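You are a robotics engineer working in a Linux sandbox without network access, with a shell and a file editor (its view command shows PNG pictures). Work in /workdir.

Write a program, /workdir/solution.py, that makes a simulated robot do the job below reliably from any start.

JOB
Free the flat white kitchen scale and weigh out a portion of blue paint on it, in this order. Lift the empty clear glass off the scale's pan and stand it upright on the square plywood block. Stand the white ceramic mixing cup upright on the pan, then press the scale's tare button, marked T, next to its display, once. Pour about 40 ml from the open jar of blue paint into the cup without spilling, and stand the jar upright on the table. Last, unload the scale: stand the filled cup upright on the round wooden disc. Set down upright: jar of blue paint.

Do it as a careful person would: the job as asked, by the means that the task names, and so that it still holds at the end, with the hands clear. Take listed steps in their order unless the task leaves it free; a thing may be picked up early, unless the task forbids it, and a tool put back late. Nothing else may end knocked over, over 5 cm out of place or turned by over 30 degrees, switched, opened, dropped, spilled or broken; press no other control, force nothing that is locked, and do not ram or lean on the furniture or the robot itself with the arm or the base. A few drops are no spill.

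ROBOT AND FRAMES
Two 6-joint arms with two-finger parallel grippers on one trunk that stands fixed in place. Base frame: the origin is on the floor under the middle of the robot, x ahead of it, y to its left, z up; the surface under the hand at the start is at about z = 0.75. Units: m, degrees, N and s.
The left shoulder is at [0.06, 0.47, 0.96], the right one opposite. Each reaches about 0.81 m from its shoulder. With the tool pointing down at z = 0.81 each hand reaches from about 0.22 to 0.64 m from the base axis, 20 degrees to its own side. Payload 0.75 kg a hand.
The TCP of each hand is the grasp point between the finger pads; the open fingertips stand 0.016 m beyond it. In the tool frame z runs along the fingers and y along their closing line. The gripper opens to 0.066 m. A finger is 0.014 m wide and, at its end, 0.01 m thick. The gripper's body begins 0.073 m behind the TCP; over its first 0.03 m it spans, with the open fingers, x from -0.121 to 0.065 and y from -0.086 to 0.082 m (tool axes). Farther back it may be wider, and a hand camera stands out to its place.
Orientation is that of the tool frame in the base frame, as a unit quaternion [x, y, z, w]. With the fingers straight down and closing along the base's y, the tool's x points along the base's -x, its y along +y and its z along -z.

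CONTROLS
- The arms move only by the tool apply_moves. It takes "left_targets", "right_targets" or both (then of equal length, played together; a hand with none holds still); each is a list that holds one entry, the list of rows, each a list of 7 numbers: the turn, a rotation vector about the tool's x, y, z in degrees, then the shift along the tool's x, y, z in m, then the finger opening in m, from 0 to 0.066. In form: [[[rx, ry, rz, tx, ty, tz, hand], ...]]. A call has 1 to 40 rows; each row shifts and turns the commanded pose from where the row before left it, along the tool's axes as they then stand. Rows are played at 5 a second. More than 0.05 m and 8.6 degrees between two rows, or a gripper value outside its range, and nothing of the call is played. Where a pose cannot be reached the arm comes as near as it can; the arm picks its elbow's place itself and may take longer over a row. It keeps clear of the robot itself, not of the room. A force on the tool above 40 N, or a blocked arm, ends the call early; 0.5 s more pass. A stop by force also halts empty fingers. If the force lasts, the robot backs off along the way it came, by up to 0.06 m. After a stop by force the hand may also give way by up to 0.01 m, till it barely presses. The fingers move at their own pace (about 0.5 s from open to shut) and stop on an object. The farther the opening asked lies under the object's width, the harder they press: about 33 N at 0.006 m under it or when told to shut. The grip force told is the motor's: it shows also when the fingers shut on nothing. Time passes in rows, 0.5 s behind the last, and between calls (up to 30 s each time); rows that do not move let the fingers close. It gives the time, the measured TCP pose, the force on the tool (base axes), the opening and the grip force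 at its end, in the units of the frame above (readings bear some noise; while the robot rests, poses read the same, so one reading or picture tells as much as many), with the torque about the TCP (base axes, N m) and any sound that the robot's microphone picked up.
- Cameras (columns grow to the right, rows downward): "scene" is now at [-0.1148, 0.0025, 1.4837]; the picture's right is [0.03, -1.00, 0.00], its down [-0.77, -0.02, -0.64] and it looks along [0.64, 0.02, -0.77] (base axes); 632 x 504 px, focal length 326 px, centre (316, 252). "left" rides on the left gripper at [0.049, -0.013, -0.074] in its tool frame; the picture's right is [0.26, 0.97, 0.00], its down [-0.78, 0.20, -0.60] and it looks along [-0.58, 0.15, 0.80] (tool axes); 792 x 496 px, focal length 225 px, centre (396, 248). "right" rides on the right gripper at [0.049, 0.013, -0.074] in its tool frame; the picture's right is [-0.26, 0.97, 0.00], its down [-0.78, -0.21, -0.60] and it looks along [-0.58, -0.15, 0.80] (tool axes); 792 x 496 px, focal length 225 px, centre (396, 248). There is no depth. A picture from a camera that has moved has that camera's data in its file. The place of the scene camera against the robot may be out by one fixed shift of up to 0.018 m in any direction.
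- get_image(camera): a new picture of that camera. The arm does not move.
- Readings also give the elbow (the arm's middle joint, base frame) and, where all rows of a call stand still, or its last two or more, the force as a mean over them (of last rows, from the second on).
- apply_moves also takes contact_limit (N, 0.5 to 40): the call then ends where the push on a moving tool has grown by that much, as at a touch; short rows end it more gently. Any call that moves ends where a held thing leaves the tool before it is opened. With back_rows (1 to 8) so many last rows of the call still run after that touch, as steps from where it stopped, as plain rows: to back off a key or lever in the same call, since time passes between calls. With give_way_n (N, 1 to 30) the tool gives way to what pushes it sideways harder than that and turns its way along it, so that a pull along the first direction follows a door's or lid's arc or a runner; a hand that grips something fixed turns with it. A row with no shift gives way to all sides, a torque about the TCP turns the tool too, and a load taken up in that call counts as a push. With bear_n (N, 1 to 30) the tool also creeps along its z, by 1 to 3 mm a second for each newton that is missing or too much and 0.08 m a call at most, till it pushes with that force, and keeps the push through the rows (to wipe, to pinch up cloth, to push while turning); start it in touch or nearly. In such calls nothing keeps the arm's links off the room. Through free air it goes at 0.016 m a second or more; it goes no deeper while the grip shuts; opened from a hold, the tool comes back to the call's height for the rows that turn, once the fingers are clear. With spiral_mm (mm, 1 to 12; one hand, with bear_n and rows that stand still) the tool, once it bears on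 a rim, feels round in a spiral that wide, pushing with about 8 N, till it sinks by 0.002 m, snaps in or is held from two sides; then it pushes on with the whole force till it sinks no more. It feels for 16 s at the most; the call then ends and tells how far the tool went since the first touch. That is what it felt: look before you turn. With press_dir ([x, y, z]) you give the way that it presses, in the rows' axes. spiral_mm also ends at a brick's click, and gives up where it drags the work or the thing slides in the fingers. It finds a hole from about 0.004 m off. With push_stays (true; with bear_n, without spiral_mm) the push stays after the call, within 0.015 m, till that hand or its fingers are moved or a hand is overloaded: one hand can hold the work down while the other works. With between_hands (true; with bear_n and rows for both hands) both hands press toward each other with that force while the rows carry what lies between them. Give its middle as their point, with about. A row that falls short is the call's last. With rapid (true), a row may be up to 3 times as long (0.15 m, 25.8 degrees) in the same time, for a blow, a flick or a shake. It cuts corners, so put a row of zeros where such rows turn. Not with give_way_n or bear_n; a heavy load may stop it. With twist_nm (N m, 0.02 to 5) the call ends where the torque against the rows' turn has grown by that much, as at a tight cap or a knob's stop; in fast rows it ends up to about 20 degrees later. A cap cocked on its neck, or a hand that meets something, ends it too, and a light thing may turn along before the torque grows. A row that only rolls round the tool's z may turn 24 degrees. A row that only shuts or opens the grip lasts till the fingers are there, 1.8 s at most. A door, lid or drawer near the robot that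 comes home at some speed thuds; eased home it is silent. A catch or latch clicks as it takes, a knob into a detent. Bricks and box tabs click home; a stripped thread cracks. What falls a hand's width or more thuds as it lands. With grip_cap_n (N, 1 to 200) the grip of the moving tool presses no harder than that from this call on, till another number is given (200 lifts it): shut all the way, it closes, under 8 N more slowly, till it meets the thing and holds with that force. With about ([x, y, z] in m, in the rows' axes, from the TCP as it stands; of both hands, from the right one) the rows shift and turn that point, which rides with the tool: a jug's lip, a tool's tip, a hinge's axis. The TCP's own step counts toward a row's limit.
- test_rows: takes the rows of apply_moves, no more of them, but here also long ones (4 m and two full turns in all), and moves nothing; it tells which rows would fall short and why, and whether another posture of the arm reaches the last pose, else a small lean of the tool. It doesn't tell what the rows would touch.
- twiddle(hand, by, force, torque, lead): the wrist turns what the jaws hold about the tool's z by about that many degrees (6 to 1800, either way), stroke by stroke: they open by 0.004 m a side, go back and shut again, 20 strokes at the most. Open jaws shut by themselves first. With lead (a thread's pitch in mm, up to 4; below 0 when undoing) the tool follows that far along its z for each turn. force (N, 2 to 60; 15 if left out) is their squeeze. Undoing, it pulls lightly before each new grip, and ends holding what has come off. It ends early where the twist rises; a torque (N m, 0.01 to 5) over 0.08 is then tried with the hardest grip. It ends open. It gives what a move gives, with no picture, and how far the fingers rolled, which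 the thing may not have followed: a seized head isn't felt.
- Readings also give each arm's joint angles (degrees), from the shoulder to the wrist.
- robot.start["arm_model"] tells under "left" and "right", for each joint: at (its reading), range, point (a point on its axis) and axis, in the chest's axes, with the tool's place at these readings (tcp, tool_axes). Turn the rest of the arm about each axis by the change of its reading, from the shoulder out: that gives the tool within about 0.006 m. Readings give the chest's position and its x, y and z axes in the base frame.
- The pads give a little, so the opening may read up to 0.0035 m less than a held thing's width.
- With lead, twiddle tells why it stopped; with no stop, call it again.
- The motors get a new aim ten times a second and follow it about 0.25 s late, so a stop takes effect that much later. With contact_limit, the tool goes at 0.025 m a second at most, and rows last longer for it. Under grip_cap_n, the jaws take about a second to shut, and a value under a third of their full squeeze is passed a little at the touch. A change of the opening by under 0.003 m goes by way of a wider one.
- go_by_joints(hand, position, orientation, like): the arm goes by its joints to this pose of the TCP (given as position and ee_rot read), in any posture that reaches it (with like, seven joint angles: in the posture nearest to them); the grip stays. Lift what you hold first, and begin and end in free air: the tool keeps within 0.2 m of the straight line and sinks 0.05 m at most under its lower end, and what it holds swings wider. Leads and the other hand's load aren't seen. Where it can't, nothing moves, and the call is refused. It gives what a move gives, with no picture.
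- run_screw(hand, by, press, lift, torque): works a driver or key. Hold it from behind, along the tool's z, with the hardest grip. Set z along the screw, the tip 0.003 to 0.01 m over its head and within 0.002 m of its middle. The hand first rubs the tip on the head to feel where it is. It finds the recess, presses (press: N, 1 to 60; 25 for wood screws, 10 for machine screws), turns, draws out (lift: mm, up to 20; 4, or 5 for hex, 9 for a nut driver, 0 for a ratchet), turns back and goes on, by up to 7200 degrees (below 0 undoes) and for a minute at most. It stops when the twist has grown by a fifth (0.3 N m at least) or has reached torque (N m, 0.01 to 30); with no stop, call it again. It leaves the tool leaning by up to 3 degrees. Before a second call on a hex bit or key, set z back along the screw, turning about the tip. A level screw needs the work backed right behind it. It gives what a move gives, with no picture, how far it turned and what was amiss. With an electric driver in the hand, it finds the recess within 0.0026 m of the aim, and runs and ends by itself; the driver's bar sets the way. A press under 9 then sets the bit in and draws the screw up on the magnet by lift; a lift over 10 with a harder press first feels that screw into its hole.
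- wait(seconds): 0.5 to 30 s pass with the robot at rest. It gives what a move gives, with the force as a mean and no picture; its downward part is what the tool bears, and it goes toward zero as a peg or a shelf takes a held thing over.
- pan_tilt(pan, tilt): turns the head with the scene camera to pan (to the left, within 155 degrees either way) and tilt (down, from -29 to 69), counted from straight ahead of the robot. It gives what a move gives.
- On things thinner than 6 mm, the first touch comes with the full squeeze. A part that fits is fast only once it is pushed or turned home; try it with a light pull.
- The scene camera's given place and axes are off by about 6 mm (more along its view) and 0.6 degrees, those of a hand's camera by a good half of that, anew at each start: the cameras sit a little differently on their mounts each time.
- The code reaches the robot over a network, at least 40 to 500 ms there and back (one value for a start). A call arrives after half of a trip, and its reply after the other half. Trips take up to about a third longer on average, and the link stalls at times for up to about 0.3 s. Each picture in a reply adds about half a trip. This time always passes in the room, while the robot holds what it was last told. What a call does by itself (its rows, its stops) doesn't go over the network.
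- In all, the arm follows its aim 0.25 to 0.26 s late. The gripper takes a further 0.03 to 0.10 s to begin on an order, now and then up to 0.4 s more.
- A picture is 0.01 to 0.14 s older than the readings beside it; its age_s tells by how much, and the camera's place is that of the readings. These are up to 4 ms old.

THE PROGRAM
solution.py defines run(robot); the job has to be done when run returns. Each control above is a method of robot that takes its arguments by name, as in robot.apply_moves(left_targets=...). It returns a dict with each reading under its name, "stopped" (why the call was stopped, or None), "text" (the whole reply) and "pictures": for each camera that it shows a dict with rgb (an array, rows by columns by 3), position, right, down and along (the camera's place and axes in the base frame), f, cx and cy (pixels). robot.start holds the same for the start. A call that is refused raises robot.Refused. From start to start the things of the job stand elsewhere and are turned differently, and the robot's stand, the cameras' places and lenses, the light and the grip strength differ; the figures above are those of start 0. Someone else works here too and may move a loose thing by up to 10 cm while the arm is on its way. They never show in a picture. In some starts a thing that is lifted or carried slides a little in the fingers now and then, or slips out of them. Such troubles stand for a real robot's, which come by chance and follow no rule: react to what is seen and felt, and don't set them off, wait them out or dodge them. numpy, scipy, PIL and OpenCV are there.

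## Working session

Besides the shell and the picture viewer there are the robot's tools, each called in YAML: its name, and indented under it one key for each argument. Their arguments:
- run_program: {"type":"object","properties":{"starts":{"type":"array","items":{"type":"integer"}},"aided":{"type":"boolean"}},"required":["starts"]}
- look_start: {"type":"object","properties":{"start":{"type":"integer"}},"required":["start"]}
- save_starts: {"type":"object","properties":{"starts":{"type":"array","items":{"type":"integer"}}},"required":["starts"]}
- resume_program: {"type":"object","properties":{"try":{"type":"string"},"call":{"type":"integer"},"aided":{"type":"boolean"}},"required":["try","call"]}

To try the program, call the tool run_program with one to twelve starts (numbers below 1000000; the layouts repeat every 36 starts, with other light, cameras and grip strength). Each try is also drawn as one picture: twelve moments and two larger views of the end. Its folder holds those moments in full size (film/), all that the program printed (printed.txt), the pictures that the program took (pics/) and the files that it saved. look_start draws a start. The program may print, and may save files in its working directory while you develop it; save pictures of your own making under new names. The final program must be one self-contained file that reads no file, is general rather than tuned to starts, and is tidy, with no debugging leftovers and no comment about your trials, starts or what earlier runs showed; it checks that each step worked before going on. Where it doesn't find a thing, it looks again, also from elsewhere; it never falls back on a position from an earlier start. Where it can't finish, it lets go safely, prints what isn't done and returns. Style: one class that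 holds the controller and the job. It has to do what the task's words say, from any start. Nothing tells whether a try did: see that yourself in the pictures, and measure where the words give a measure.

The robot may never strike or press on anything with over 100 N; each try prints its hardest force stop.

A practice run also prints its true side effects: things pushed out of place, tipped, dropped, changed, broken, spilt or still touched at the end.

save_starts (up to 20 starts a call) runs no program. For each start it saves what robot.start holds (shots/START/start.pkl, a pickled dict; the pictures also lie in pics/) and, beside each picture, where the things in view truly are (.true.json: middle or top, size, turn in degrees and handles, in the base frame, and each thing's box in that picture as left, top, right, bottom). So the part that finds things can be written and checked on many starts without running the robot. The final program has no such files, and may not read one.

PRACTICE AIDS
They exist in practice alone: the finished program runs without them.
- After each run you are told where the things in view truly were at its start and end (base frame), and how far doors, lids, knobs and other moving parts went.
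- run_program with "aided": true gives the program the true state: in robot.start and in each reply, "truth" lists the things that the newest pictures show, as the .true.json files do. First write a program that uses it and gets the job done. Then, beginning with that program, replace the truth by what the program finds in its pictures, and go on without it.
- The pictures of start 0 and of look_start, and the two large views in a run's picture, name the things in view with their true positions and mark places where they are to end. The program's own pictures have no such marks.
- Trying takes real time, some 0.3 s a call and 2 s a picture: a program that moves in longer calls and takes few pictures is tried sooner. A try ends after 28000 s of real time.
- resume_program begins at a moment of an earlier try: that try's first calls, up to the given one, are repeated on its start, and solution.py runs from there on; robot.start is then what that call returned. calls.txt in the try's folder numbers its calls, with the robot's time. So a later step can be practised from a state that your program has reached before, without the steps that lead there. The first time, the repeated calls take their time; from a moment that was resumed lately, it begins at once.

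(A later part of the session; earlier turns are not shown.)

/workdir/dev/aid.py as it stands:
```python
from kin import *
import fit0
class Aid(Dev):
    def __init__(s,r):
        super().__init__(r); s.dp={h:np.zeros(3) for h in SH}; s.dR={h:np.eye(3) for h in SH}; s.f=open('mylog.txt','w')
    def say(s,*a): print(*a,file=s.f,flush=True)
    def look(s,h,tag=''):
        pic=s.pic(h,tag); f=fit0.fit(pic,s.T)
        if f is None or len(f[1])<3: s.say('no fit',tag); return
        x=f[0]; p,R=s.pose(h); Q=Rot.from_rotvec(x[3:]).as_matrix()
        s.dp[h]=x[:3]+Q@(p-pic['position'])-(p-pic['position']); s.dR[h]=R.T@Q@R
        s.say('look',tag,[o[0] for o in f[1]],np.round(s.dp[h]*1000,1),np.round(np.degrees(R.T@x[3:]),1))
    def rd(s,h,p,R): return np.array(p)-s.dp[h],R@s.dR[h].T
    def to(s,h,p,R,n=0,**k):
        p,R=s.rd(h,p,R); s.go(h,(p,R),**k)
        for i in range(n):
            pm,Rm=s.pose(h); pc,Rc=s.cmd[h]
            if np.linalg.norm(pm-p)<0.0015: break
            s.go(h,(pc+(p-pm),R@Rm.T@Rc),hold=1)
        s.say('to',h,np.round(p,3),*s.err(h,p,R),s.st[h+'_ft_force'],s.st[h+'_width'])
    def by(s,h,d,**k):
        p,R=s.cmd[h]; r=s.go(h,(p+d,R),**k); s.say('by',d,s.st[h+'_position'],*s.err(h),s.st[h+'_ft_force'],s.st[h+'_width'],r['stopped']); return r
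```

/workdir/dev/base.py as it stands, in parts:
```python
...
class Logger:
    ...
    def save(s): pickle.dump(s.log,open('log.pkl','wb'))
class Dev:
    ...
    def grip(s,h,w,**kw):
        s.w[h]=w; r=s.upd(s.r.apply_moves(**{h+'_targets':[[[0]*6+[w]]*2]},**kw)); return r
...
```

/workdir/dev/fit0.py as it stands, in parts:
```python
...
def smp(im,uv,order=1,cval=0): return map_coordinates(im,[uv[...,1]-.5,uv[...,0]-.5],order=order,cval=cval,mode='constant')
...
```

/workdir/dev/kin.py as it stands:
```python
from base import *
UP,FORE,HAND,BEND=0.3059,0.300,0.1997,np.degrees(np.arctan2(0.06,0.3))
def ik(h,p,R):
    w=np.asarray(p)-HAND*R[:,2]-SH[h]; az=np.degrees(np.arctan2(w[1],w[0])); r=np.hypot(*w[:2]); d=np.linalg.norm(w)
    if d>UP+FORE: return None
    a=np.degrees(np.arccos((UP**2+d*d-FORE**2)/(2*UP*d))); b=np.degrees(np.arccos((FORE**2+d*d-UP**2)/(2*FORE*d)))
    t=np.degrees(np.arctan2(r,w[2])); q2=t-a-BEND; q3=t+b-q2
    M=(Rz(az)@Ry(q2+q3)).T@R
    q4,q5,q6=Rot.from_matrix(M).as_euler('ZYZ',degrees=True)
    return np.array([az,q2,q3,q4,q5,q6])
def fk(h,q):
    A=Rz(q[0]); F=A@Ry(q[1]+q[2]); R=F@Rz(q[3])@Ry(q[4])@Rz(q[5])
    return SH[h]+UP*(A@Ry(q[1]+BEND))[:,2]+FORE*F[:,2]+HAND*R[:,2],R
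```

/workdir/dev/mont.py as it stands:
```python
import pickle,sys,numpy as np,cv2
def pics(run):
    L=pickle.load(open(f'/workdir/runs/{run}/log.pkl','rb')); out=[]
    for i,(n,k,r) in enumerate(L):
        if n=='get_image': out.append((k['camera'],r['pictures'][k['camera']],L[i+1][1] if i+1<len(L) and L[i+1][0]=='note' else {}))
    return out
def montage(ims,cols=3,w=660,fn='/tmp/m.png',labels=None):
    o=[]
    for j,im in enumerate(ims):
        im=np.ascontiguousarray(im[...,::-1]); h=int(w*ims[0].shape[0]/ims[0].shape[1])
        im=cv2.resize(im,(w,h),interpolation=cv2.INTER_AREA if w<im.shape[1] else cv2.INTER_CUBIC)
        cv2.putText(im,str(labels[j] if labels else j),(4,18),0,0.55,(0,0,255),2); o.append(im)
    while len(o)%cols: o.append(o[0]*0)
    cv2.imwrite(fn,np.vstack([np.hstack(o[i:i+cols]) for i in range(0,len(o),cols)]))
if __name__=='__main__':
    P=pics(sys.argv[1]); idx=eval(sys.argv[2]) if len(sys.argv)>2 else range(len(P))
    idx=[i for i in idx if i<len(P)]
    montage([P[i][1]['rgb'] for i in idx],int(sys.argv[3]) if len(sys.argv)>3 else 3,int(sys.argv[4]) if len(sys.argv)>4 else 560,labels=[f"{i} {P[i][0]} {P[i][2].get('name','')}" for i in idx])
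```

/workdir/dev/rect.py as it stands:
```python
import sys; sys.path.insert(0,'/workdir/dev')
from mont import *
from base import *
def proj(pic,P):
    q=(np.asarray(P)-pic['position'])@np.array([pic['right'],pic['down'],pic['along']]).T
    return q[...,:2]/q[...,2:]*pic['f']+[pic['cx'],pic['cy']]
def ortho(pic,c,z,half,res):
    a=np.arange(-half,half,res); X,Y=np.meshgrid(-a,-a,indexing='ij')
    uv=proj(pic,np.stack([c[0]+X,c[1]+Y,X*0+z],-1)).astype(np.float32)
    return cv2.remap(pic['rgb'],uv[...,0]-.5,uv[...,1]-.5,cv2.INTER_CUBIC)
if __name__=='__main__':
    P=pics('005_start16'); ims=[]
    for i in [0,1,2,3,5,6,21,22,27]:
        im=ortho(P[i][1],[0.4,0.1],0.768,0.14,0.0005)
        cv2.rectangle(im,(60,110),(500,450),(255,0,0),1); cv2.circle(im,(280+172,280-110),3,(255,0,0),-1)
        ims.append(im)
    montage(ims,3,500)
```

```bash
cd /workdir; cut -c1-150 runs/008_start21/mylog.txt | tail -n +9; python3 dev/mont.py 008_start21 "range(1,13)" 4 480; tail -2 runs/008_start21/calls.txt
```

```text
by [0.   0.   0.15] [0.2804, -0.1283, 0.9205] [  3.1   3.2 -30.5] [2.8 0.5 0.3] [0.3, 2.2, -8.6] 0.066 None
to left [0.362 0.382 0.942] [ 2.4 -1.7 -3.9] [-0.3  0.5  0.2] [13.3, -4.6, -0.6] 0.0361
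look cup ['disp', 'T', 'disc'] [ -6.7 -13.5  -6.6] [-4.2 -0.4  1.7]
to left [0.369 0.401 0.846] [ 0.6 -0.6 -0.7] [-0.3 -0.2 -0.1] [2.8, -1.5, 7.5] 0.0361
to left [0.369 0.401 0.806] [ 1.2 -0.4  0.1] [-0.3 -0.2  0. ] [2.8, -1.2, 6.7] 0.0361
{'name': 'mixing cup', 'centre': [0.353, 0.369, 0.777], 'size': [0.074, 0.072, 0.053], 'yaw': -1.0, 'tilt': 1, 'foot_top_z': [0.749, 0.804]}
by [0.   0.   0.09] [0.3612, 0.4021, 0.8801] [ -3.4  -1.  -10.5] [-0.4  1.7 -0.3] [-0.1, -0.8, -11.6] 0.0026 None
{'name': 'mixing cup', 'centre': [0.346, 0.377, 0.846], 'size': [0.074, 0.072, 0.053], 'yaw': -3.0, 'tilt': 8, 'foot_top_z': [0.813, 0.879]}
to left [0.429 0.207 0.884] [-0.5  3.3  1.2] [0.  0.  0.6] [-14.7, 8.3, -1.3] 0.0024
{'name': 'mixing cup', 'centre': [0.408, 0.193, 0.849], 'size': [0.074, 0.072, 0.053], 'yaw': -22.0, 'tilt': 10, 'foot_top_z': [0.815, 0.884]}
to left [0.429 0.207 0.839] [ 0.6  0.5 -1.2] [-0.4 -0.5  0.1] [4.2, -1.6, 5.4] 0.0024
by [-0.    -0.    -0.003] [0.4299, 0.2074, 0.8345] [5.1 0.6 5.2] [-0.4 -1.1  0.4] [3.9, -2.1, 5.5] 0.0024 None
by [-0.    -0.    -0.003] [0.4289, 0.2076, 0.8329] [4.1 0.8 6.6] [-0.2 -0.7  0.4] [-5.6, 5.0, 7.4] 0.0024 None
by [-0.    -0.    -0.003] [0.4295, 0.2069, 0.8326] [4.7 0.1 9.3] [-0.4 -1.  -0.1] [-1.2, 1.8, 10.0] 0.0025 None
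by [-0.    -0.    -0.003] [0.4304, 0.2066, 0.8315] [ 5.6 -0.2 11.2] [-0.7 -1.1 -0.3] [-0.9, 1.7, 14.3] 0.0021 None
by [-0.    -0.    -0.003] [0.4314, 0.2065, 0.8304] [ 6.6 -0.3 13.1] [-0.8 -1.3 -0.2] [1.5, 2.9, 15.6] 0.003 None
by [-0.    -0.    -0.003] [0.4331, 0.2075, 0.8284] [ 8.3  0.7 14.1] [-0.8 -1.4  0.1] [-0.3, 3.6, 14.7] 0.0032 None
by [-0.    -0.    -0.003] [0.4346, 0.2068, 0.8257] [ 9.8  0.  14.4] [-0.9 -1.8  0.1] [1.4, 3.3, 14.5] 0.0042 None
{'name': 'mixing cup', 'centre': [0.41, 0.188, 0.795], 'size': [0.074, 0.072, 0.053], 'yaw': -23.0, 'tilt': 1, 'foot_top_z': [0.767, 0.822]}
by [0.   0.   0.15] [0.4262, 0.208, 0.9455] [  1.4   1.2 -15.8] [1.  1.8 0.2] [-0.6, 1.3, -9.2] 0.0359 None
look placed ['disp', 'glass', 'jar', 'disc', 'block'] [-7.2 13.  -1.7] [-2.5 -0.   7.5]
{'name': 'mixing cup', 'centre': [0.411, 0.188, 0.794], 'size': [0.074, 0.072, 0.053], 'yaw': -22.0, 'tilt': 0, 'foot_top_z': [0.768, 0.821]}
to left [0.46  0.053 0.898] [0.5 3.4 2.1] [-0.1  0.  -0.2] [-17.9, 18.7, -2.6] 0.0
to left [0.46  0.053 0.8  ] [ 0.5 -0.5 -0.3] [ 0.1 -0.1 -0.1] [4.4, -4.7, 4.3] 0.0
by [-0.    -0.    -0.003] [0.4603, 0.0523, 0.7979] [ 4.1 -1.7  8.1] [-0.4 -0.6 -0.1] [3.5, -2.9, 6.4] 0.0 None
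-0.0
by [-0.    -0.    -0.003] [0.4598, 0.0529, 0.7949] [ 3.6 -1.1  8.1] [-0.4 -0.6 -0.1] [4.0, -3.9, 5.0] 0.0 None
-0.0
by [-0.    -0.    -0.003] [0.4592, 0.0533, 0.7899] [ 3.  -0.7  6.1] [-0.3 -0.5  0. ] [0.3, -0.6, 5.5] 0.0 None
0.0
by [-0.    -0.    -0.003] [0.4597, 0.0529, 0.7888] [ 3.5 -1.1  8. ] [-0.3 -0.6  0. ] [1.0, -1.1, 6.4] 0.0 None
0.0012
by [-0.    -0.    -0.003] [0.4598, 0.053, 0.7877] [ 3.6 -1.   9.9] [-0.3 -0.6  0. ] [-2.7, 3.7, 10.4] 0.0 None
0.002
by [0.   0.   0.15] [0.4541, 0.0573, 0.9037] [ -2.1   3.3 -24.1] [ 1.7  1.6 -0.2] [-1.0, 1.9, -8.0] 0.0 None
56 74.8 s apply_moves
57 75.0 s get_image
```

View /tmp/m.png

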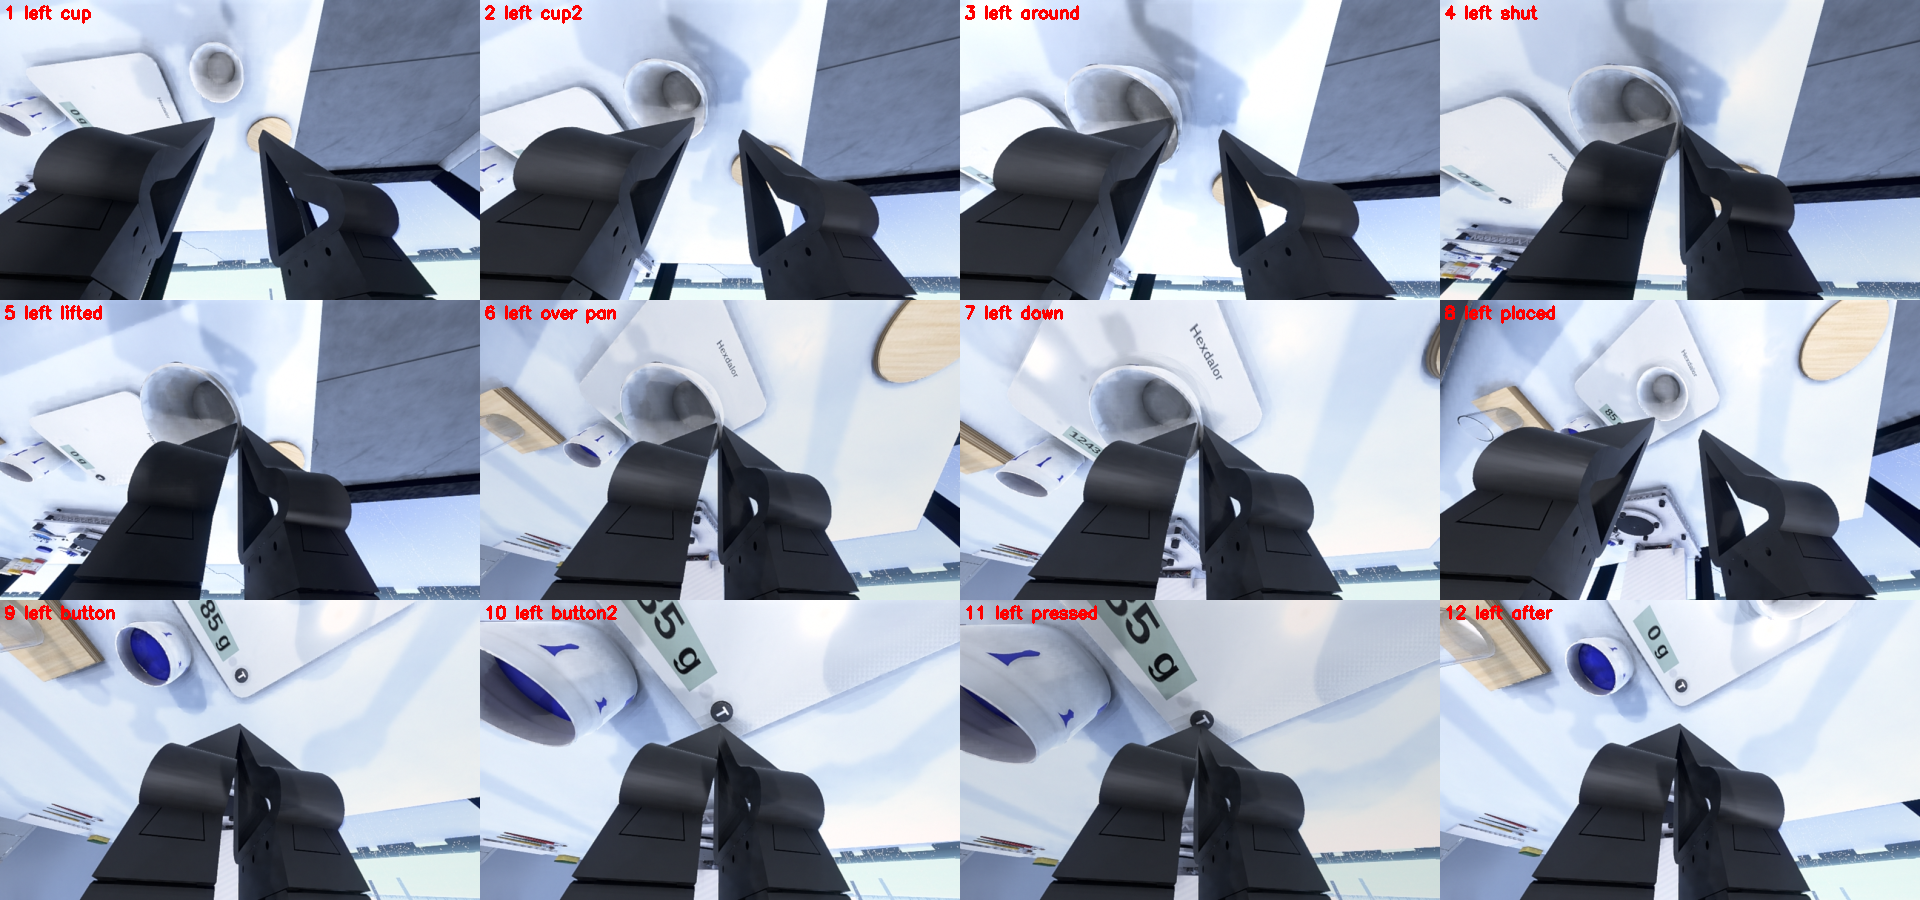

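```bash
cd /workdir; cat > solution.py <<'E'
import sys; sys.path.insert(0,'/workdir/dev')
from aid import *
Z=np.array([0,0,1.])
def run(robot):
    robot.start=robot.wait(seconds=0.5)
    d=Aid(robot); L='left'
    S=np.array([0.4,0.15,0.759]); J=np.array([0.385,-0.004,0.781]); C=np.array([0.411,0.188,0.794])
    jar=lambda:d.say(d.T['jar of blue paint'],d.T['mixing cup'])
    try:
        d.pic('scene'); d.pic('right')
        R=att(-35,45); g=J+[0,0,0.004]
        d.to(L,g+0.12*Z-0.03*R[:,2],R); d.look(L,'jar')
        d.to(L,g+0.05*Z,R,3); d.pic(L,'jar2'); d.to(L,g,R,2,step=0.01); d.pic(L,'around'); d.grip(L,0.0); d.pic(L,'shut'); jar()
        d.by(L,0.12*Z,step=0.015); d.pic(L,'lifted'); jar()
        hd=0; f=Rz(hd)@[1,0,0]
        def pose(t):
            Q=Rz(hd)@Ry(t); h=0.010+min(0.062*np.cos(np.radians(t)),0.025/np.tan(np.radians(max(t,1))))+0.003
            lip=np.r_[C[:2],0.821+h]-0.012*f
            return lip-Q@[0.025,0,0.027],att(hd,45-t)
        d.to(L,*pose(0),2); d.pic(L,'over cup'); jar()
        d.go('right',([0.37,-0.04,0.93],att(70,10))); d.pic('right','watch')
        d.to(L,*pose(15)); d.to(L,*pose(30),2)
        for t in range(33,82,3):
            d.to(L,*pose(t),1,turn=1.5); d.upd(d.r.wait(seconds=1)); d.say(t,d.st['time_s'],d.T['jar of blue paint']['tilt'],d.T['jar of blue paint']['centre']); d.pic('right',str(t))
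            if t in(51,63): d.pic(L,str(t)); d.pic('scene',str(t))
        d.upd(d.r.wait(seconds=4)); d.pic('right','late'); jar()
        for t in (60,45,30,15,0): d.to(L,*pose(t))
        d.pic('right','back'); d.pic('scene'); d.say(d.st['text'])
    finally: d.r.save()
E
```

```text
(no output)
```

resume_program:
  try: "008_start21"
  call: 57
  aided: true

```text
start 21: the program ran to its end; ended at 189 s after 108 calls; force stops 0; side effects: blue jar is still touched; picture: runs/009_start21/film.png
truly, at the start (base frame, m): spare rinse glass middle [0.4, 0.168, 0.797], turned -90.0 degrees; plywood block middle [0.283, -0.125, 0.759], turned 73.0 degrees; mixing cup middle [0.35, 0.356, 0.776], turned 6.0 degrees; kitchen scale pan top [0.4, 0.168, 0.768], turned 0.0 degrees; kitchen scale tare button middle [0.455, 0.064, 0.769], slid to -0.0 (shut 0.0, open 0.002); jar of blue paint middle [0.385, -0.004, 0.781], turned -1.0 degrees; white table top [0.619, -0.412, 0.75], turned -90.0 degrees; wooden disc middle [0.495, 0.438, 0.754], turned 58.0 degrees; kitchen scale middle [0.4, 0.15, 0.759], turned 0.0 degrees; black turntable middle [0.686, -0.132, 0.813], turned to -0.0 degrees (shut 0.0, open 360.0); rinse glass middle [0.635, -0.324, 0.779], turned -105.0 degrees
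truly, at the end (base frame, m): spare rinse glass middle [0.28, -0.123, 0.797], turned -118.0 degrees; plywood block middle [0.283, -0.125, 0.759], turned 73.0 degrees; mixing cup middle [0.412, 0.188, 0.794], turned -22.0 degrees; kitchen scale pan top [0.4, 0.168, 0.768], turned 0.0 degrees; kitchen scale tare button middle [0.455, 0.064, 0.769], slid to -0.0 (shut 0.0, open 0.002); jar of blue paint middle [0.379, 0.183, 0.89], turned 33.0 degrees; white table top [0.619, -0.412, 0.75], turned -90.0 degrees; wooden disc middle [0.495, 0.438, 0.754], turned 58.0 degrees; kitchen scale middle [0.4, 0.15, 0.759], turned 0.0 degrees; black turntable middle [0.686, -0.132, 0.813], turned to -0.0 degrees (shut 0.0, open 360.0); rinse glass middle [0.635, -0.324, 0.779], turned -105.0 degrees
truly, parts that move: kitchen scale tare button slides from 0 (shut) to 2 (open) mm: -0 at the start, -0 to 2 on the way, -0 at the end; black turntable turns from 0 (shut) to 360 (open) degrees: -0 at the start, -0 to -0 on the way, -0 at the end
```

```bash
cd /workdir; grep -v '^to\|^left_\|^right_\|^chest' runs/009_start21/mylog.txt | cut -c1-200 | paste -sd'|' | cut -c1-2500;  python3 - <<'E'
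import sys; sys.path.insert(0,'/workdir/dev')
from mont import *
P=pics('009_start21')
idx=[2,3,5,6,7,8]+[i for i,p in enumerate(P) if p[0]=='left' and i>8]
montage([P[i][1]['rgb'] for i in idx],4,480,labels=[P[i][2]['name'] for i in idx])
idx=[i for i,p in enumerate(P) if p[0]=='right' and i>8]
montage([P[i][1]['rgb'][20:260,200:560] for i in idx],5,360,fn='/tmp/m2.png',labels=[P[i][2]['name'] for i in idx])
E
```

```text
no fit jar|{'name': 'jar of blue paint', 'centre': [0.387, -0.001, 0.782], 'size': [0.055, 0.055, 0.062], 'yaw': -1.0, 'tilt': 1, 'foot_top_z': [0.75, 0.813]} {'name': 'mixing cup', 'centre': [0.412, 0.188, 0.79|by [0.   0.   0.12] [0.3794, 0.0062, 0.8756] [ 3.3  2.7 -3.6] [ 0.8 -0.8  0.4] [0.6, 0.2, -9.9] 0.0517 None|{'name': 'jar of blue paint', 'centre': [0.379, 0.016, 0.868], 'size': [0.055, 0.055, 0.062], 'yaw': -3.0, 'tilt': 7, 'foot_top_z': [0.834, 0.903]} {'name': 'mixing cup', 'centre': [0.412, 0.188, 0.79|{'name': 'jar of blue paint', 'centre': [0.374, 0.19, 0.868], 'size': [0.055, 0.055, 0.062], 'yaw': 32.0, 'tilt': 5, 'foot_top_z': [0.834, 0.902]} {'name': 'mixing cup', 'centre': [0.412, 0.188, 0.794|33 107.1 33 [0.355, 0.193, 0.87]|36 111.3 36 [0.356, 0.192, 0.868]|39 115.5 39 [0.355, 0.193, 0.867]|42 119.7 43 [0.354, 0.192, 0.864]|45 123.8 45 [0.353, 0.193, 0.869]|48 128.1 49 [0.353, 0.194, 0.862]|51 132.3 51 [0.354, 0.192, 0.871]|54 137.2 55 [0.354, 0.195, 0.862]|57 141.4 57 [0.354, 0.193, 0.872]|60 145.6 61 [0.354, 0.193, 0.866]|63 149.9 63 [0.356, 0.192, 0.873]|66 154.7 68 [0.356, 0.194, 0.867]|69 158.9 70 [0.358, 0.193, 0.874]|72 163.4 73 [0.358, 0.192, 0.869]|75 167.8 76 [0.36, 0.192, 0.873]|78 172.0 79 [0.361, 0.193, 0.872]|81 176.2 82 [0.363, 0.193, 0.875]|{'name': 'jar of blue paint', 'centre': [0.364, 0.193, 0.875], 'size': [0.055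, 0.055, 0.062], 'yaw': 74.0, 'tilt': 82, 'foot_top_z': [0.833, 0.917]} {'name': 'mixing cup', 'centre': [0.412, 0.188, 0.7|time_s: 188.1|left joints allow a turn about the tool's z of: [290.0, -50.0]|head pan, tilt: [10.5, 56.9]
```

View /tmp/m.png

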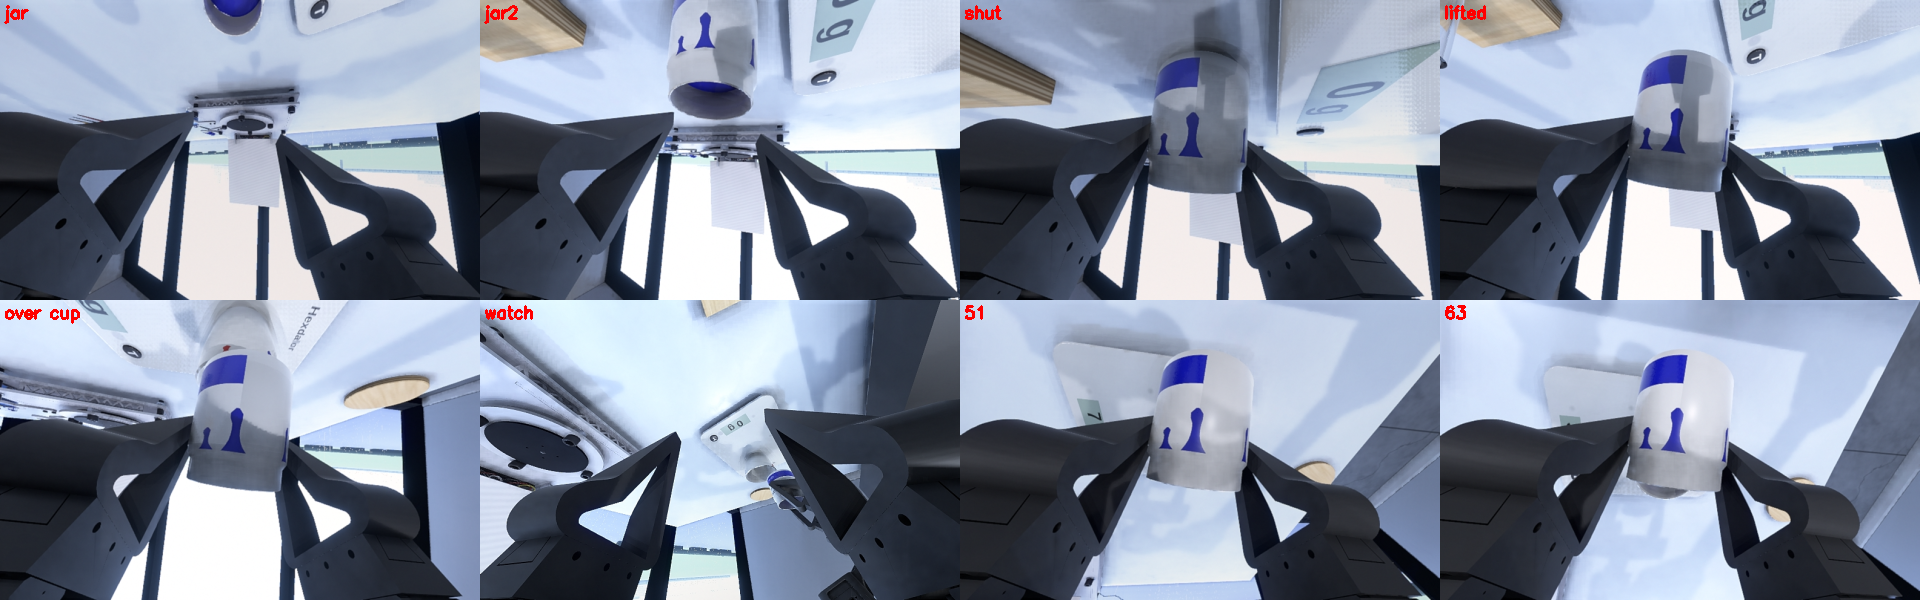

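View /tmp/m2.png

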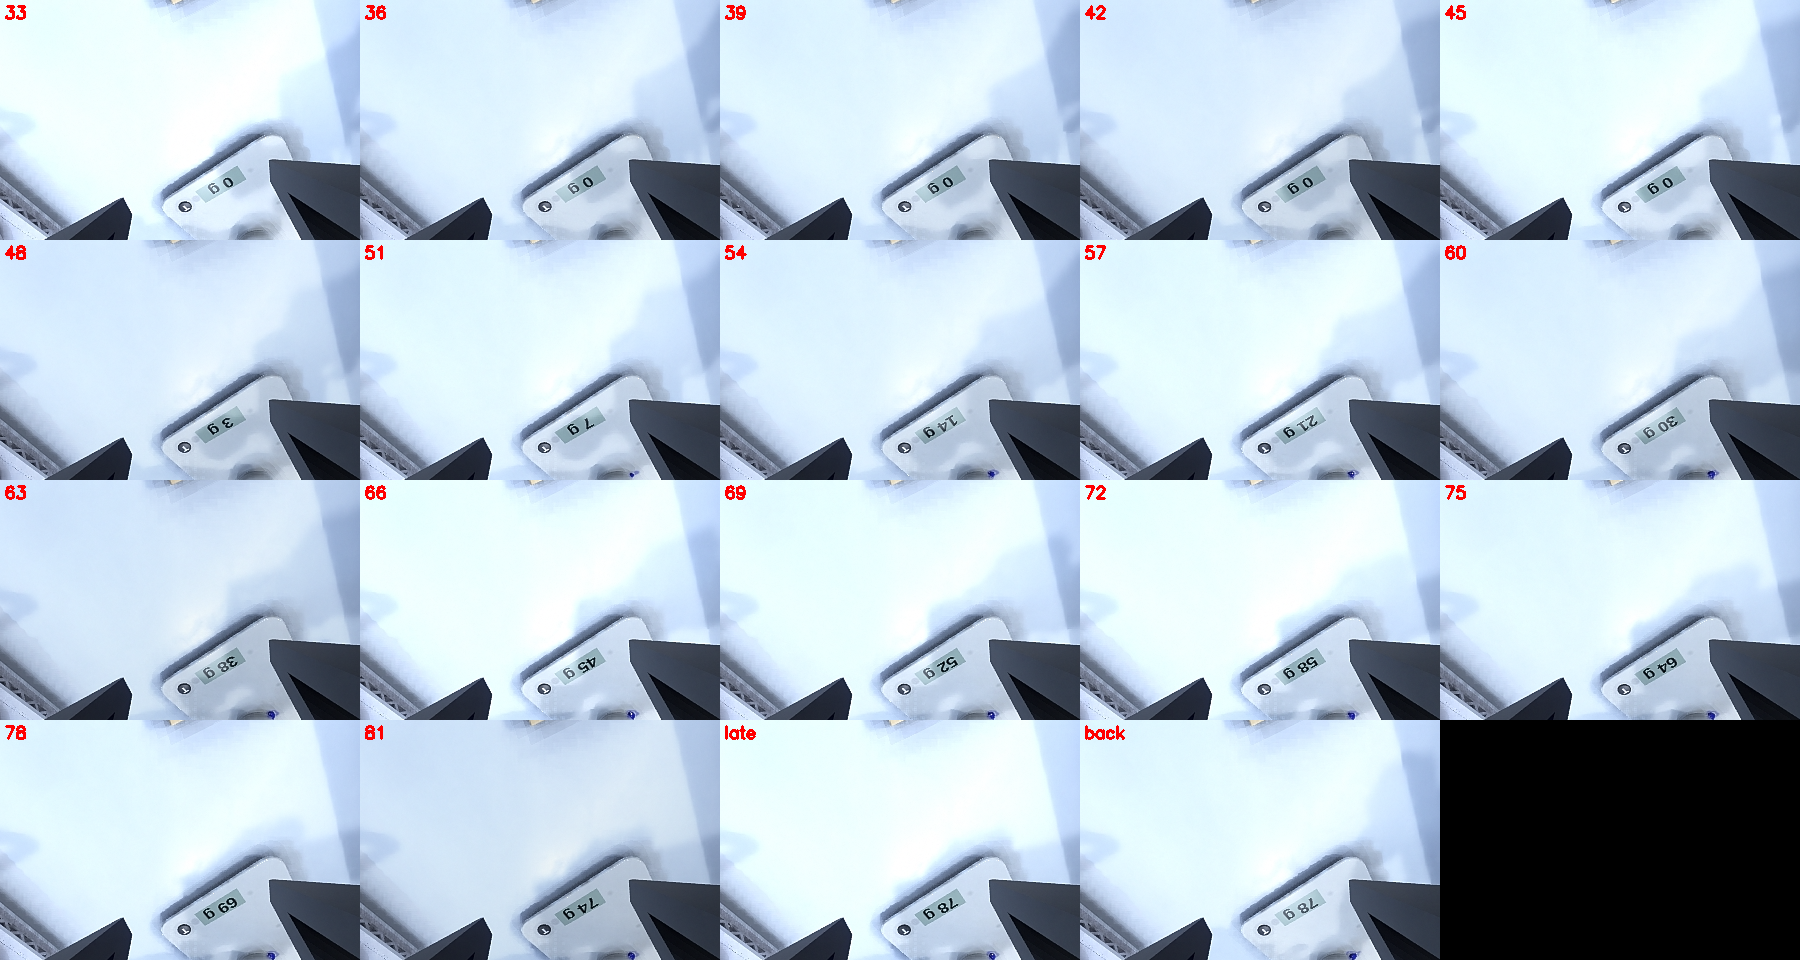

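```bash
cd /workdir
cat > /tmp/a.py <<'E'
import sys; sys.path.insert(0,'/workdir/dev')
from kin import *
np.set_printoptions(precision=2,suppress=True,linewidth=170)
ALL=pickle.load(open('/tmp/all.pkl','rb'))
for run in ['005_start0','005_start16','005_start7']:
  for h in ['left','right']:
    rows=[]
    for rn,i,c,pic,n,x,obs,r in ALL:
        if rn!=run or c!=h or len(obs)<4 or np.median(abs(r))>.3: continue
        st=n['st']; R=Rot.from_quat(st[c+'_ee_rot']).as_matrix(); p=np.array(st[c+'_position'])
        dp=x[:3]+np.cross(x[3:],p-pic['position']); q=ik(h,p,R)
        J=np.zeros((6,6)); tau=np.zeros(6)
        for j in range(6):
            e=np.eye(6)[j]*1e-3; p1,R1=fk(h,q+e); J[:3,j]=(p1-p)*0+(p1-fk(h,q)[0])/1e-3*1000; J[3:,j]=np.degrees(Rot.from_matrix(R1@R.T).as_rotvec())/1e-3
            com=lambda p,R:(p+R@[-0.02,0,-0.11])[2]
            tau[j]=-(com(p1,R1)-com(*fk(h,q)))/np.radians(1e-3)
        rows.append((np.r_[dp*1000,np.degrees(x[3:])],R,J,tau,q))
    Y=np.array([r[0] for r in rows]); W=np.array([1,1,1,3,3,3.])
    def blk(a,b): o=np.zeros((6,6)); o[:3,:3]=a; o[3:,3:]=b; return o
    M={'tool':lambda R,J,t:blk(R,R),'base+toolrot':lambda R,J,t:blk(np.eye(3),R),'joint':lambda R,J,t:J,'joint+mount':lambda R,J,t:np.c_[J,blk(R,R)[:,:3]],
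       'j+m+bl456':lambda R,J,t:np.c_[J,blk(R,R)[:,:3],J[:,3:]*np.tanh(t[3:]/0.003)],'j+m+lin456':lambda R,J,t:np.c_[J,blk(R,R)[:,:3],J[:,3:]*t[3:]/0.05],
       'j+m+both':lambda R,J,t:np.c_[J,blk(R,R)[:,:3],J[:,3:]*np.tanh(t[3:]/0.003),J[:,3:]*t[3:]/0.05]}
    print(run,h,len(rows))
    for k,f in M.items():
        A=np.array([f(*r[1:4]) for r in rows]); Aw=(A*W[:,None]).reshape(-1,A.shape[2]); c=np.linalg.solve(Aw.T@Aw+0.05*np.eye(A.shape[2]),Aw.T@(Y*W).ravel())
        res=Y-A@c; print('  %-13s'%k,np.sqrt((res**2).mean(0)),c if k in('j+m+both',) else '')
E
python3 /tmp/a.py
```

```text
005_start0 left 15
  tool          [2.   1.59 0.92 0.63 0.34 0.35] 
  base+toolrot  [1.38 1.47 1.34 0.63 0.34 0.35] 
  joint         [1.01 1.29 1.2  0.31 0.47 0.42] 
  joint+mount   [1.   0.93 0.84 0.36 0.37 0.38] 
  j+m+bl456     [1.   0.9  0.86 0.33 0.36 0.36] 
  j+m+lin456    [1.02 0.95 0.81 0.33 0.37 0.36] 
  j+m+both      [1.   0.9  0.84 0.32 0.37 0.36] [ 0.48 -0.02 -0.06 -1.18  1.18  2.33  1.12  1.02 -2.52  0.03 -0.25  0.41  0.17  0.03  0.02]
005_start0 right 11
  tool          [1.51 2.08 1.8  0.8  0.85 0.71] 
  base+toolrot  [1.9  2.72 1.58 0.8  0.85 0.71] 
  joint         [1.6  3.9  1.97 0.78 0.41 0.42] 
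  joint+mount   [1.59 2.22 2.26 0.56 0.6  0.41] 
  j+m+bl456     [1.57 2.23 2.26 0.56 0.61 0.4 ] 
  j+m+lin456    [1.53 2.19 2.24 0.6  0.57 0.41] 
  j+m+both      [1.48 2.22 2.22 0.6  0.58 0.4 ] [ 0.14  0.86 -0.46 -1.56  0.65 -1.49 -5.94 -1.27 -2.17 -0.16  0.43  0.72  0.34  0.37  0.05]
005_start16 left 14
  tool          [2.59 2.17 1.58 1.05 0.61 0.5 ] 
  base+toolrot  [1.54 1.88 1.81 1.05 0.61 0.5 ] 
  joint         [1.36 1.58 1.66 0.2  0.45 0.19] 
  joint+mount   [1.05 1.39 1.82 0.23 0.33 0.18] 
  j+m+bl456     [0.99 1.37 1.83 0.22 0.33 0.17] 
  j+m+lin456    [1.03 1.4  1.79 0.2  0.33 0.18] 
  j+m+both      [0.97 1.42 1.78 0.2  0.33 0.18] [ 0.79  0.41 -0.59 -0.8   2.07 -0.04 -1.21 -0.13 -2.48 -0.   -0.24  0.17  0.21  0.17  0.01]
005_start16 right 14
  tool          [2.25 2.04 2.5  1.25 0.66 0.92] 
  base+toolrot  [2.07 1.86 2.44 1.25 0.66 0.92] 
  joint         [2.19 2.1  1.97 0.6  0.42 0.28] 
  joint+mount   [1.7  2.05 1.93 0.51 0.33 0.28] 
  j+m+bl456     [1.69 2.05 1.92 0.51 0.34 0.26] 
  j+m+lin456    [1.67 1.87 1.88 0.57 0.33 0.31] 
  j+m+both      [1.64 1.85 1.87 0.58 0.34 0.28] [-0.84  0.65 -0.91  1.94  0.68  1.85  0.14  1.08 -5.48  0.08  0.66 -0.66 -0.24 -0.44 -0.04]
005_start7 left 15
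  tool          [3.17 2.5  2.72 1.49 1.48 1.41] 
  base+toolrot  [2.52 2.71 2.53 1.49 1.48 1.41] 
  joint         [1.41 1.19 0.81 0.2  0.39 0.18] 
  joint+mount   [1.03 0.91 0.9  0.22 0.32 0.15] 
  j+m+bl456     [1.02 0.93 0.94 0.18 0.3  0.14] 
  j+m+lin456    [1.02 0.91 0.93 0.2  0.31 0.14] 
  j+m+both      [0.99 0.89 0.96 0.19 0.3  0.14] [-1.74  0.14  0.25  3.72 -1.68  0.21  2.14 -1.15  0.6  -0.    0.29  0.75  0.15 -0.14  0.05]
005_start7 right 15
  tool          [3.13 2.03 1.39 0.51 0.97 0.62] 
  base+toolrot  [2.2  1.95 1.51 0.51 0.97 0.62] 
  joint         [2.   1.54 1.28 0.53 0.63 0.51] 
  joint+mount   [1.54 1.92 1.23 0.46 0.49 0.44] 
  j+m+bl456     [1.56 1.89 1.21 0.43 0.47 0.43] 
  j+m+lin456    [1.55 1.87 1.21 0.42 0.48 0.47] 
  j+m+both      [1.56 1.86 1.2  0.43 0.47 0.44] [-0.13 -0.57 -0.02  0.97  0.76  1.24  1.27  3.53  2.43 -0.09 -2.11 -2.99 -0.24  0.04 -0.18]
```

```bash
cd /workdir
cat > /tmp/a.py <<'E'
import sys; sys.path.insert(0,'/workdir/dev')
from fit0 import *
np.set_printoptions(precision=4,suppress=True,linewidth=170)
D=[]
for s in range(40):
  d=pickle.load(open(f'shots/{s}/start.pkl','rb'))
  for h in ['left','right']:
    pic=d['pictures'][h]; R=Rot.from_quat(d[h+'_ee_rot']).as_matrix(); p=np.array(d[h+'_position'])
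    c=dict(pic,position=R.T@(pic['position']-p),right=R.T@pic['right'],down=R.T@pic['down'],along=R.T@pic['along'])
    D.append((s,h,c,d[h+'_width'],gaussian_filter(pic['rgb'].astype(np.float32).max(2),0.7)))
# per finger (near, far): front edge start C, tip A, tip B, back edge end D ; (x, y beyond the pad, z)
def poly(g,h,w):
    out=[]; m=-1 if h=='left' else 1
    for k,sy in enumerate((m,-m)):
        a,y0,b,c,e=g[0],g[1],g[2],g[3+k],g[5+k]
        out.append(np.array([[a+0.002,sy*(w/2+y0+c),0.002],[a,sy*(w/2+y0),0.016],[b,sy*(w/2+y0),0.016],[b-0.002,sy*(w/2+y0+e),0.002]]))
    return out
def pts(g,h,w):
    P=[];T=[]
    for Q in poly(g,h,w):
        for i in range(3):
            t=np.linspace(.2,.8,6)[:,None]; P.append(Q[i]+t*(Q[i+1]-Q[i])); T.append(np.tile((Q[i+1]-Q[i])*np.sign(Q[0,1]),(6,1)))
    return np.vstack(P),np.vstack(T)
g=np.array([0.005,0.,-0.003,0.007,0.007,0.,0.]); X=np.zeros((len(D),3))
for it,reach in enumerate([9,7,5,3,2,2]):
    A=[];B=[];res=[]
    for j,(s,h,c,w,im) in enumerate(D):
        P,T=pts(g,h,w); uv=proj(c,P-X[j]); t=proj(c,P-X[j]+1e-3*T)-uv; n=np.stack([-t[:,1],t[:,0]],1); n/=np.linalg.norm(n,axis=1)[:,None]
        ss=np.arange(-reach,reach+.01,.2); U=uv[:,None]+ss[:,None]*n[:,None]; r=smp(im,U+n[:,None])-smp(im,U-n[:,None])
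        q=uv+ss[r.argmax(1),None]*n; ok=r.max(1)>25
        f=lambda v:((proj(c,pts(v[3:],h,w)[0]-v[:3])-q)*n).sum(1)*ok
        v=np.r_[X[j],g]; r=f(v); J=np.stack([(f(v+1e-6*e)-r)/1e-6 for e in np.eye(len(v))],1); res.append((np.median(abs(r)),ok.sum()))
        wt=1/np.sqrt(1+(r/(reach/3))**2); J=np.vstack([J*wt[:,None],np.c_[np.eye(3)/0.003*.5,np.zeros((3,7))]]); r=np.r_[r*wt,X[j]/0.003*.5]
        Pi=np.linalg.pinv(J[:,:3]); A.append(J[:,3:]-J[:,:3]@Pi@J[:,3:]); B.append(r-J[:,:3]@Pi@r); D[j]=D[j]; X[j]-=Pi@r; res[-1]+=(Pi@J[:,3:],)
    dg=np.linalg.lstsq(np.vstack(A),-np.concatenate(B),rcond=None)[0]; g+=dg
    for j in range(len(D)): X[j]-=res[j][2]@dg
    print(g,np.mean([r[0] for r in res]),np.min([r[1] for r in res]))
print(X[::2].mean(0),X[1::2].mean(0),X.std(0),abs(X).max(0))
E
python3 /tmp/a.py
python3 - <<'E'
import sys; sys.path.insert(0,'/workdir/dev')
from rect import *
ims=[]
for run,idx in [('005_start0',[1,5,8]),('005_start7',[1,2,5]),('005_start16',[0])]:
    P=pics(run)
    for i in idx:
        c=np.array(P[i][2]['T']['mixing cup']['centre']); uv=proj(P[i][1],c).astype(int); print(run,i,uv)
P=pics('008_start21'); ims=[P[1][1]['rgb'][40:200,270:440],P[2][1]['rgb'][70:250,210:400],P[3][1]['rgb'][80:290,160:383],P[8][1]['rgb'][70:230,290:460]]
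P=pics('009_start21'); ims+=[P[-1][1]['rgb'][170:300,230:368],P[-2][1]['rgb'][170:330,380:550],P[3][1]['rgb'][0:230,270:514],pics('006_start21')[7][1]['rgb'][0:170,350:530]]
montage(ims,4,400)
E
```

```text
[ 0.0084  0.     -0.0016  0.0088  0.0079  0.0002 -0.0006] 3.2062499999999843 12
[ 0.0089 -0.0001 -0.0014  0.0093  0.0083  0.0003 -0.0005] 0.6387500000000046 22
[ 0.009  -0.0001 -0.0014  0.0092  0.0082  0.0003 -0.0006] 0.2737500000000008 26
[ 0.009  -0.0001 -0.0014  0.0092  0.0083  0.0003 -0.0006] 0.22124999999999978 25
[ 0.009  -0.0001 -0.0014  0.0092  0.0083  0.0003 -0.0006] 0.21999999999999859 24
[ 0.009  -0.0001 -0.0014  0.0092  0.0083  0.0003 -0.0006] 0.20874999999999838 23
[-0.0004 -0.0007  0.0011] [ 0.0004  0.0003 -0.0005] [0.0029 0.0021 0.0033] [0.0071 0.0049 0.0077]
005_start0 1 [719  82]
005_start0 5 [ 771 -107]
005_start0 8 [1298 -387]
005_start7 1 [718  32]
005_start7 2 [ 702 -105]
005_start7 5 [ 606 -142]
005_start16 0 [180 255]
```

View /tmp/m.png

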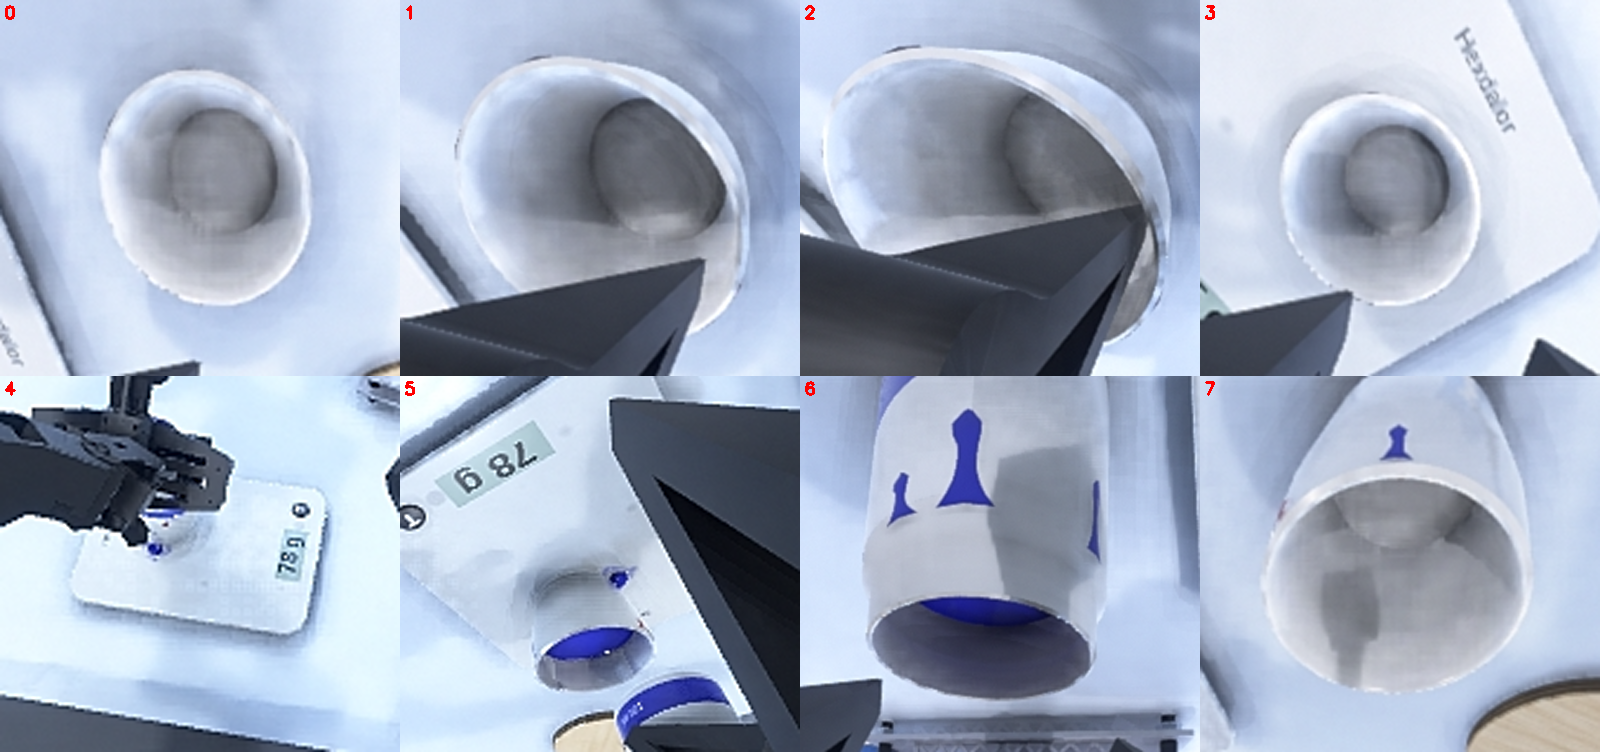

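```bash
cd /workdir; python3 - <<'E'
import sys; sys.path.insert(0,'/workdir/dev')
from mont import *
P=pics('009_start21')
idx=[i for i,p in enumerate(P) if p[0]=='right' and i>8][4:14]
montage([P[i][1]['rgb'][235:345,425:535][::-1,::-1] for i in idx],5,330,labels=[P[i][2]['name'] for i in idx])
E
```

```text
(no output)
```

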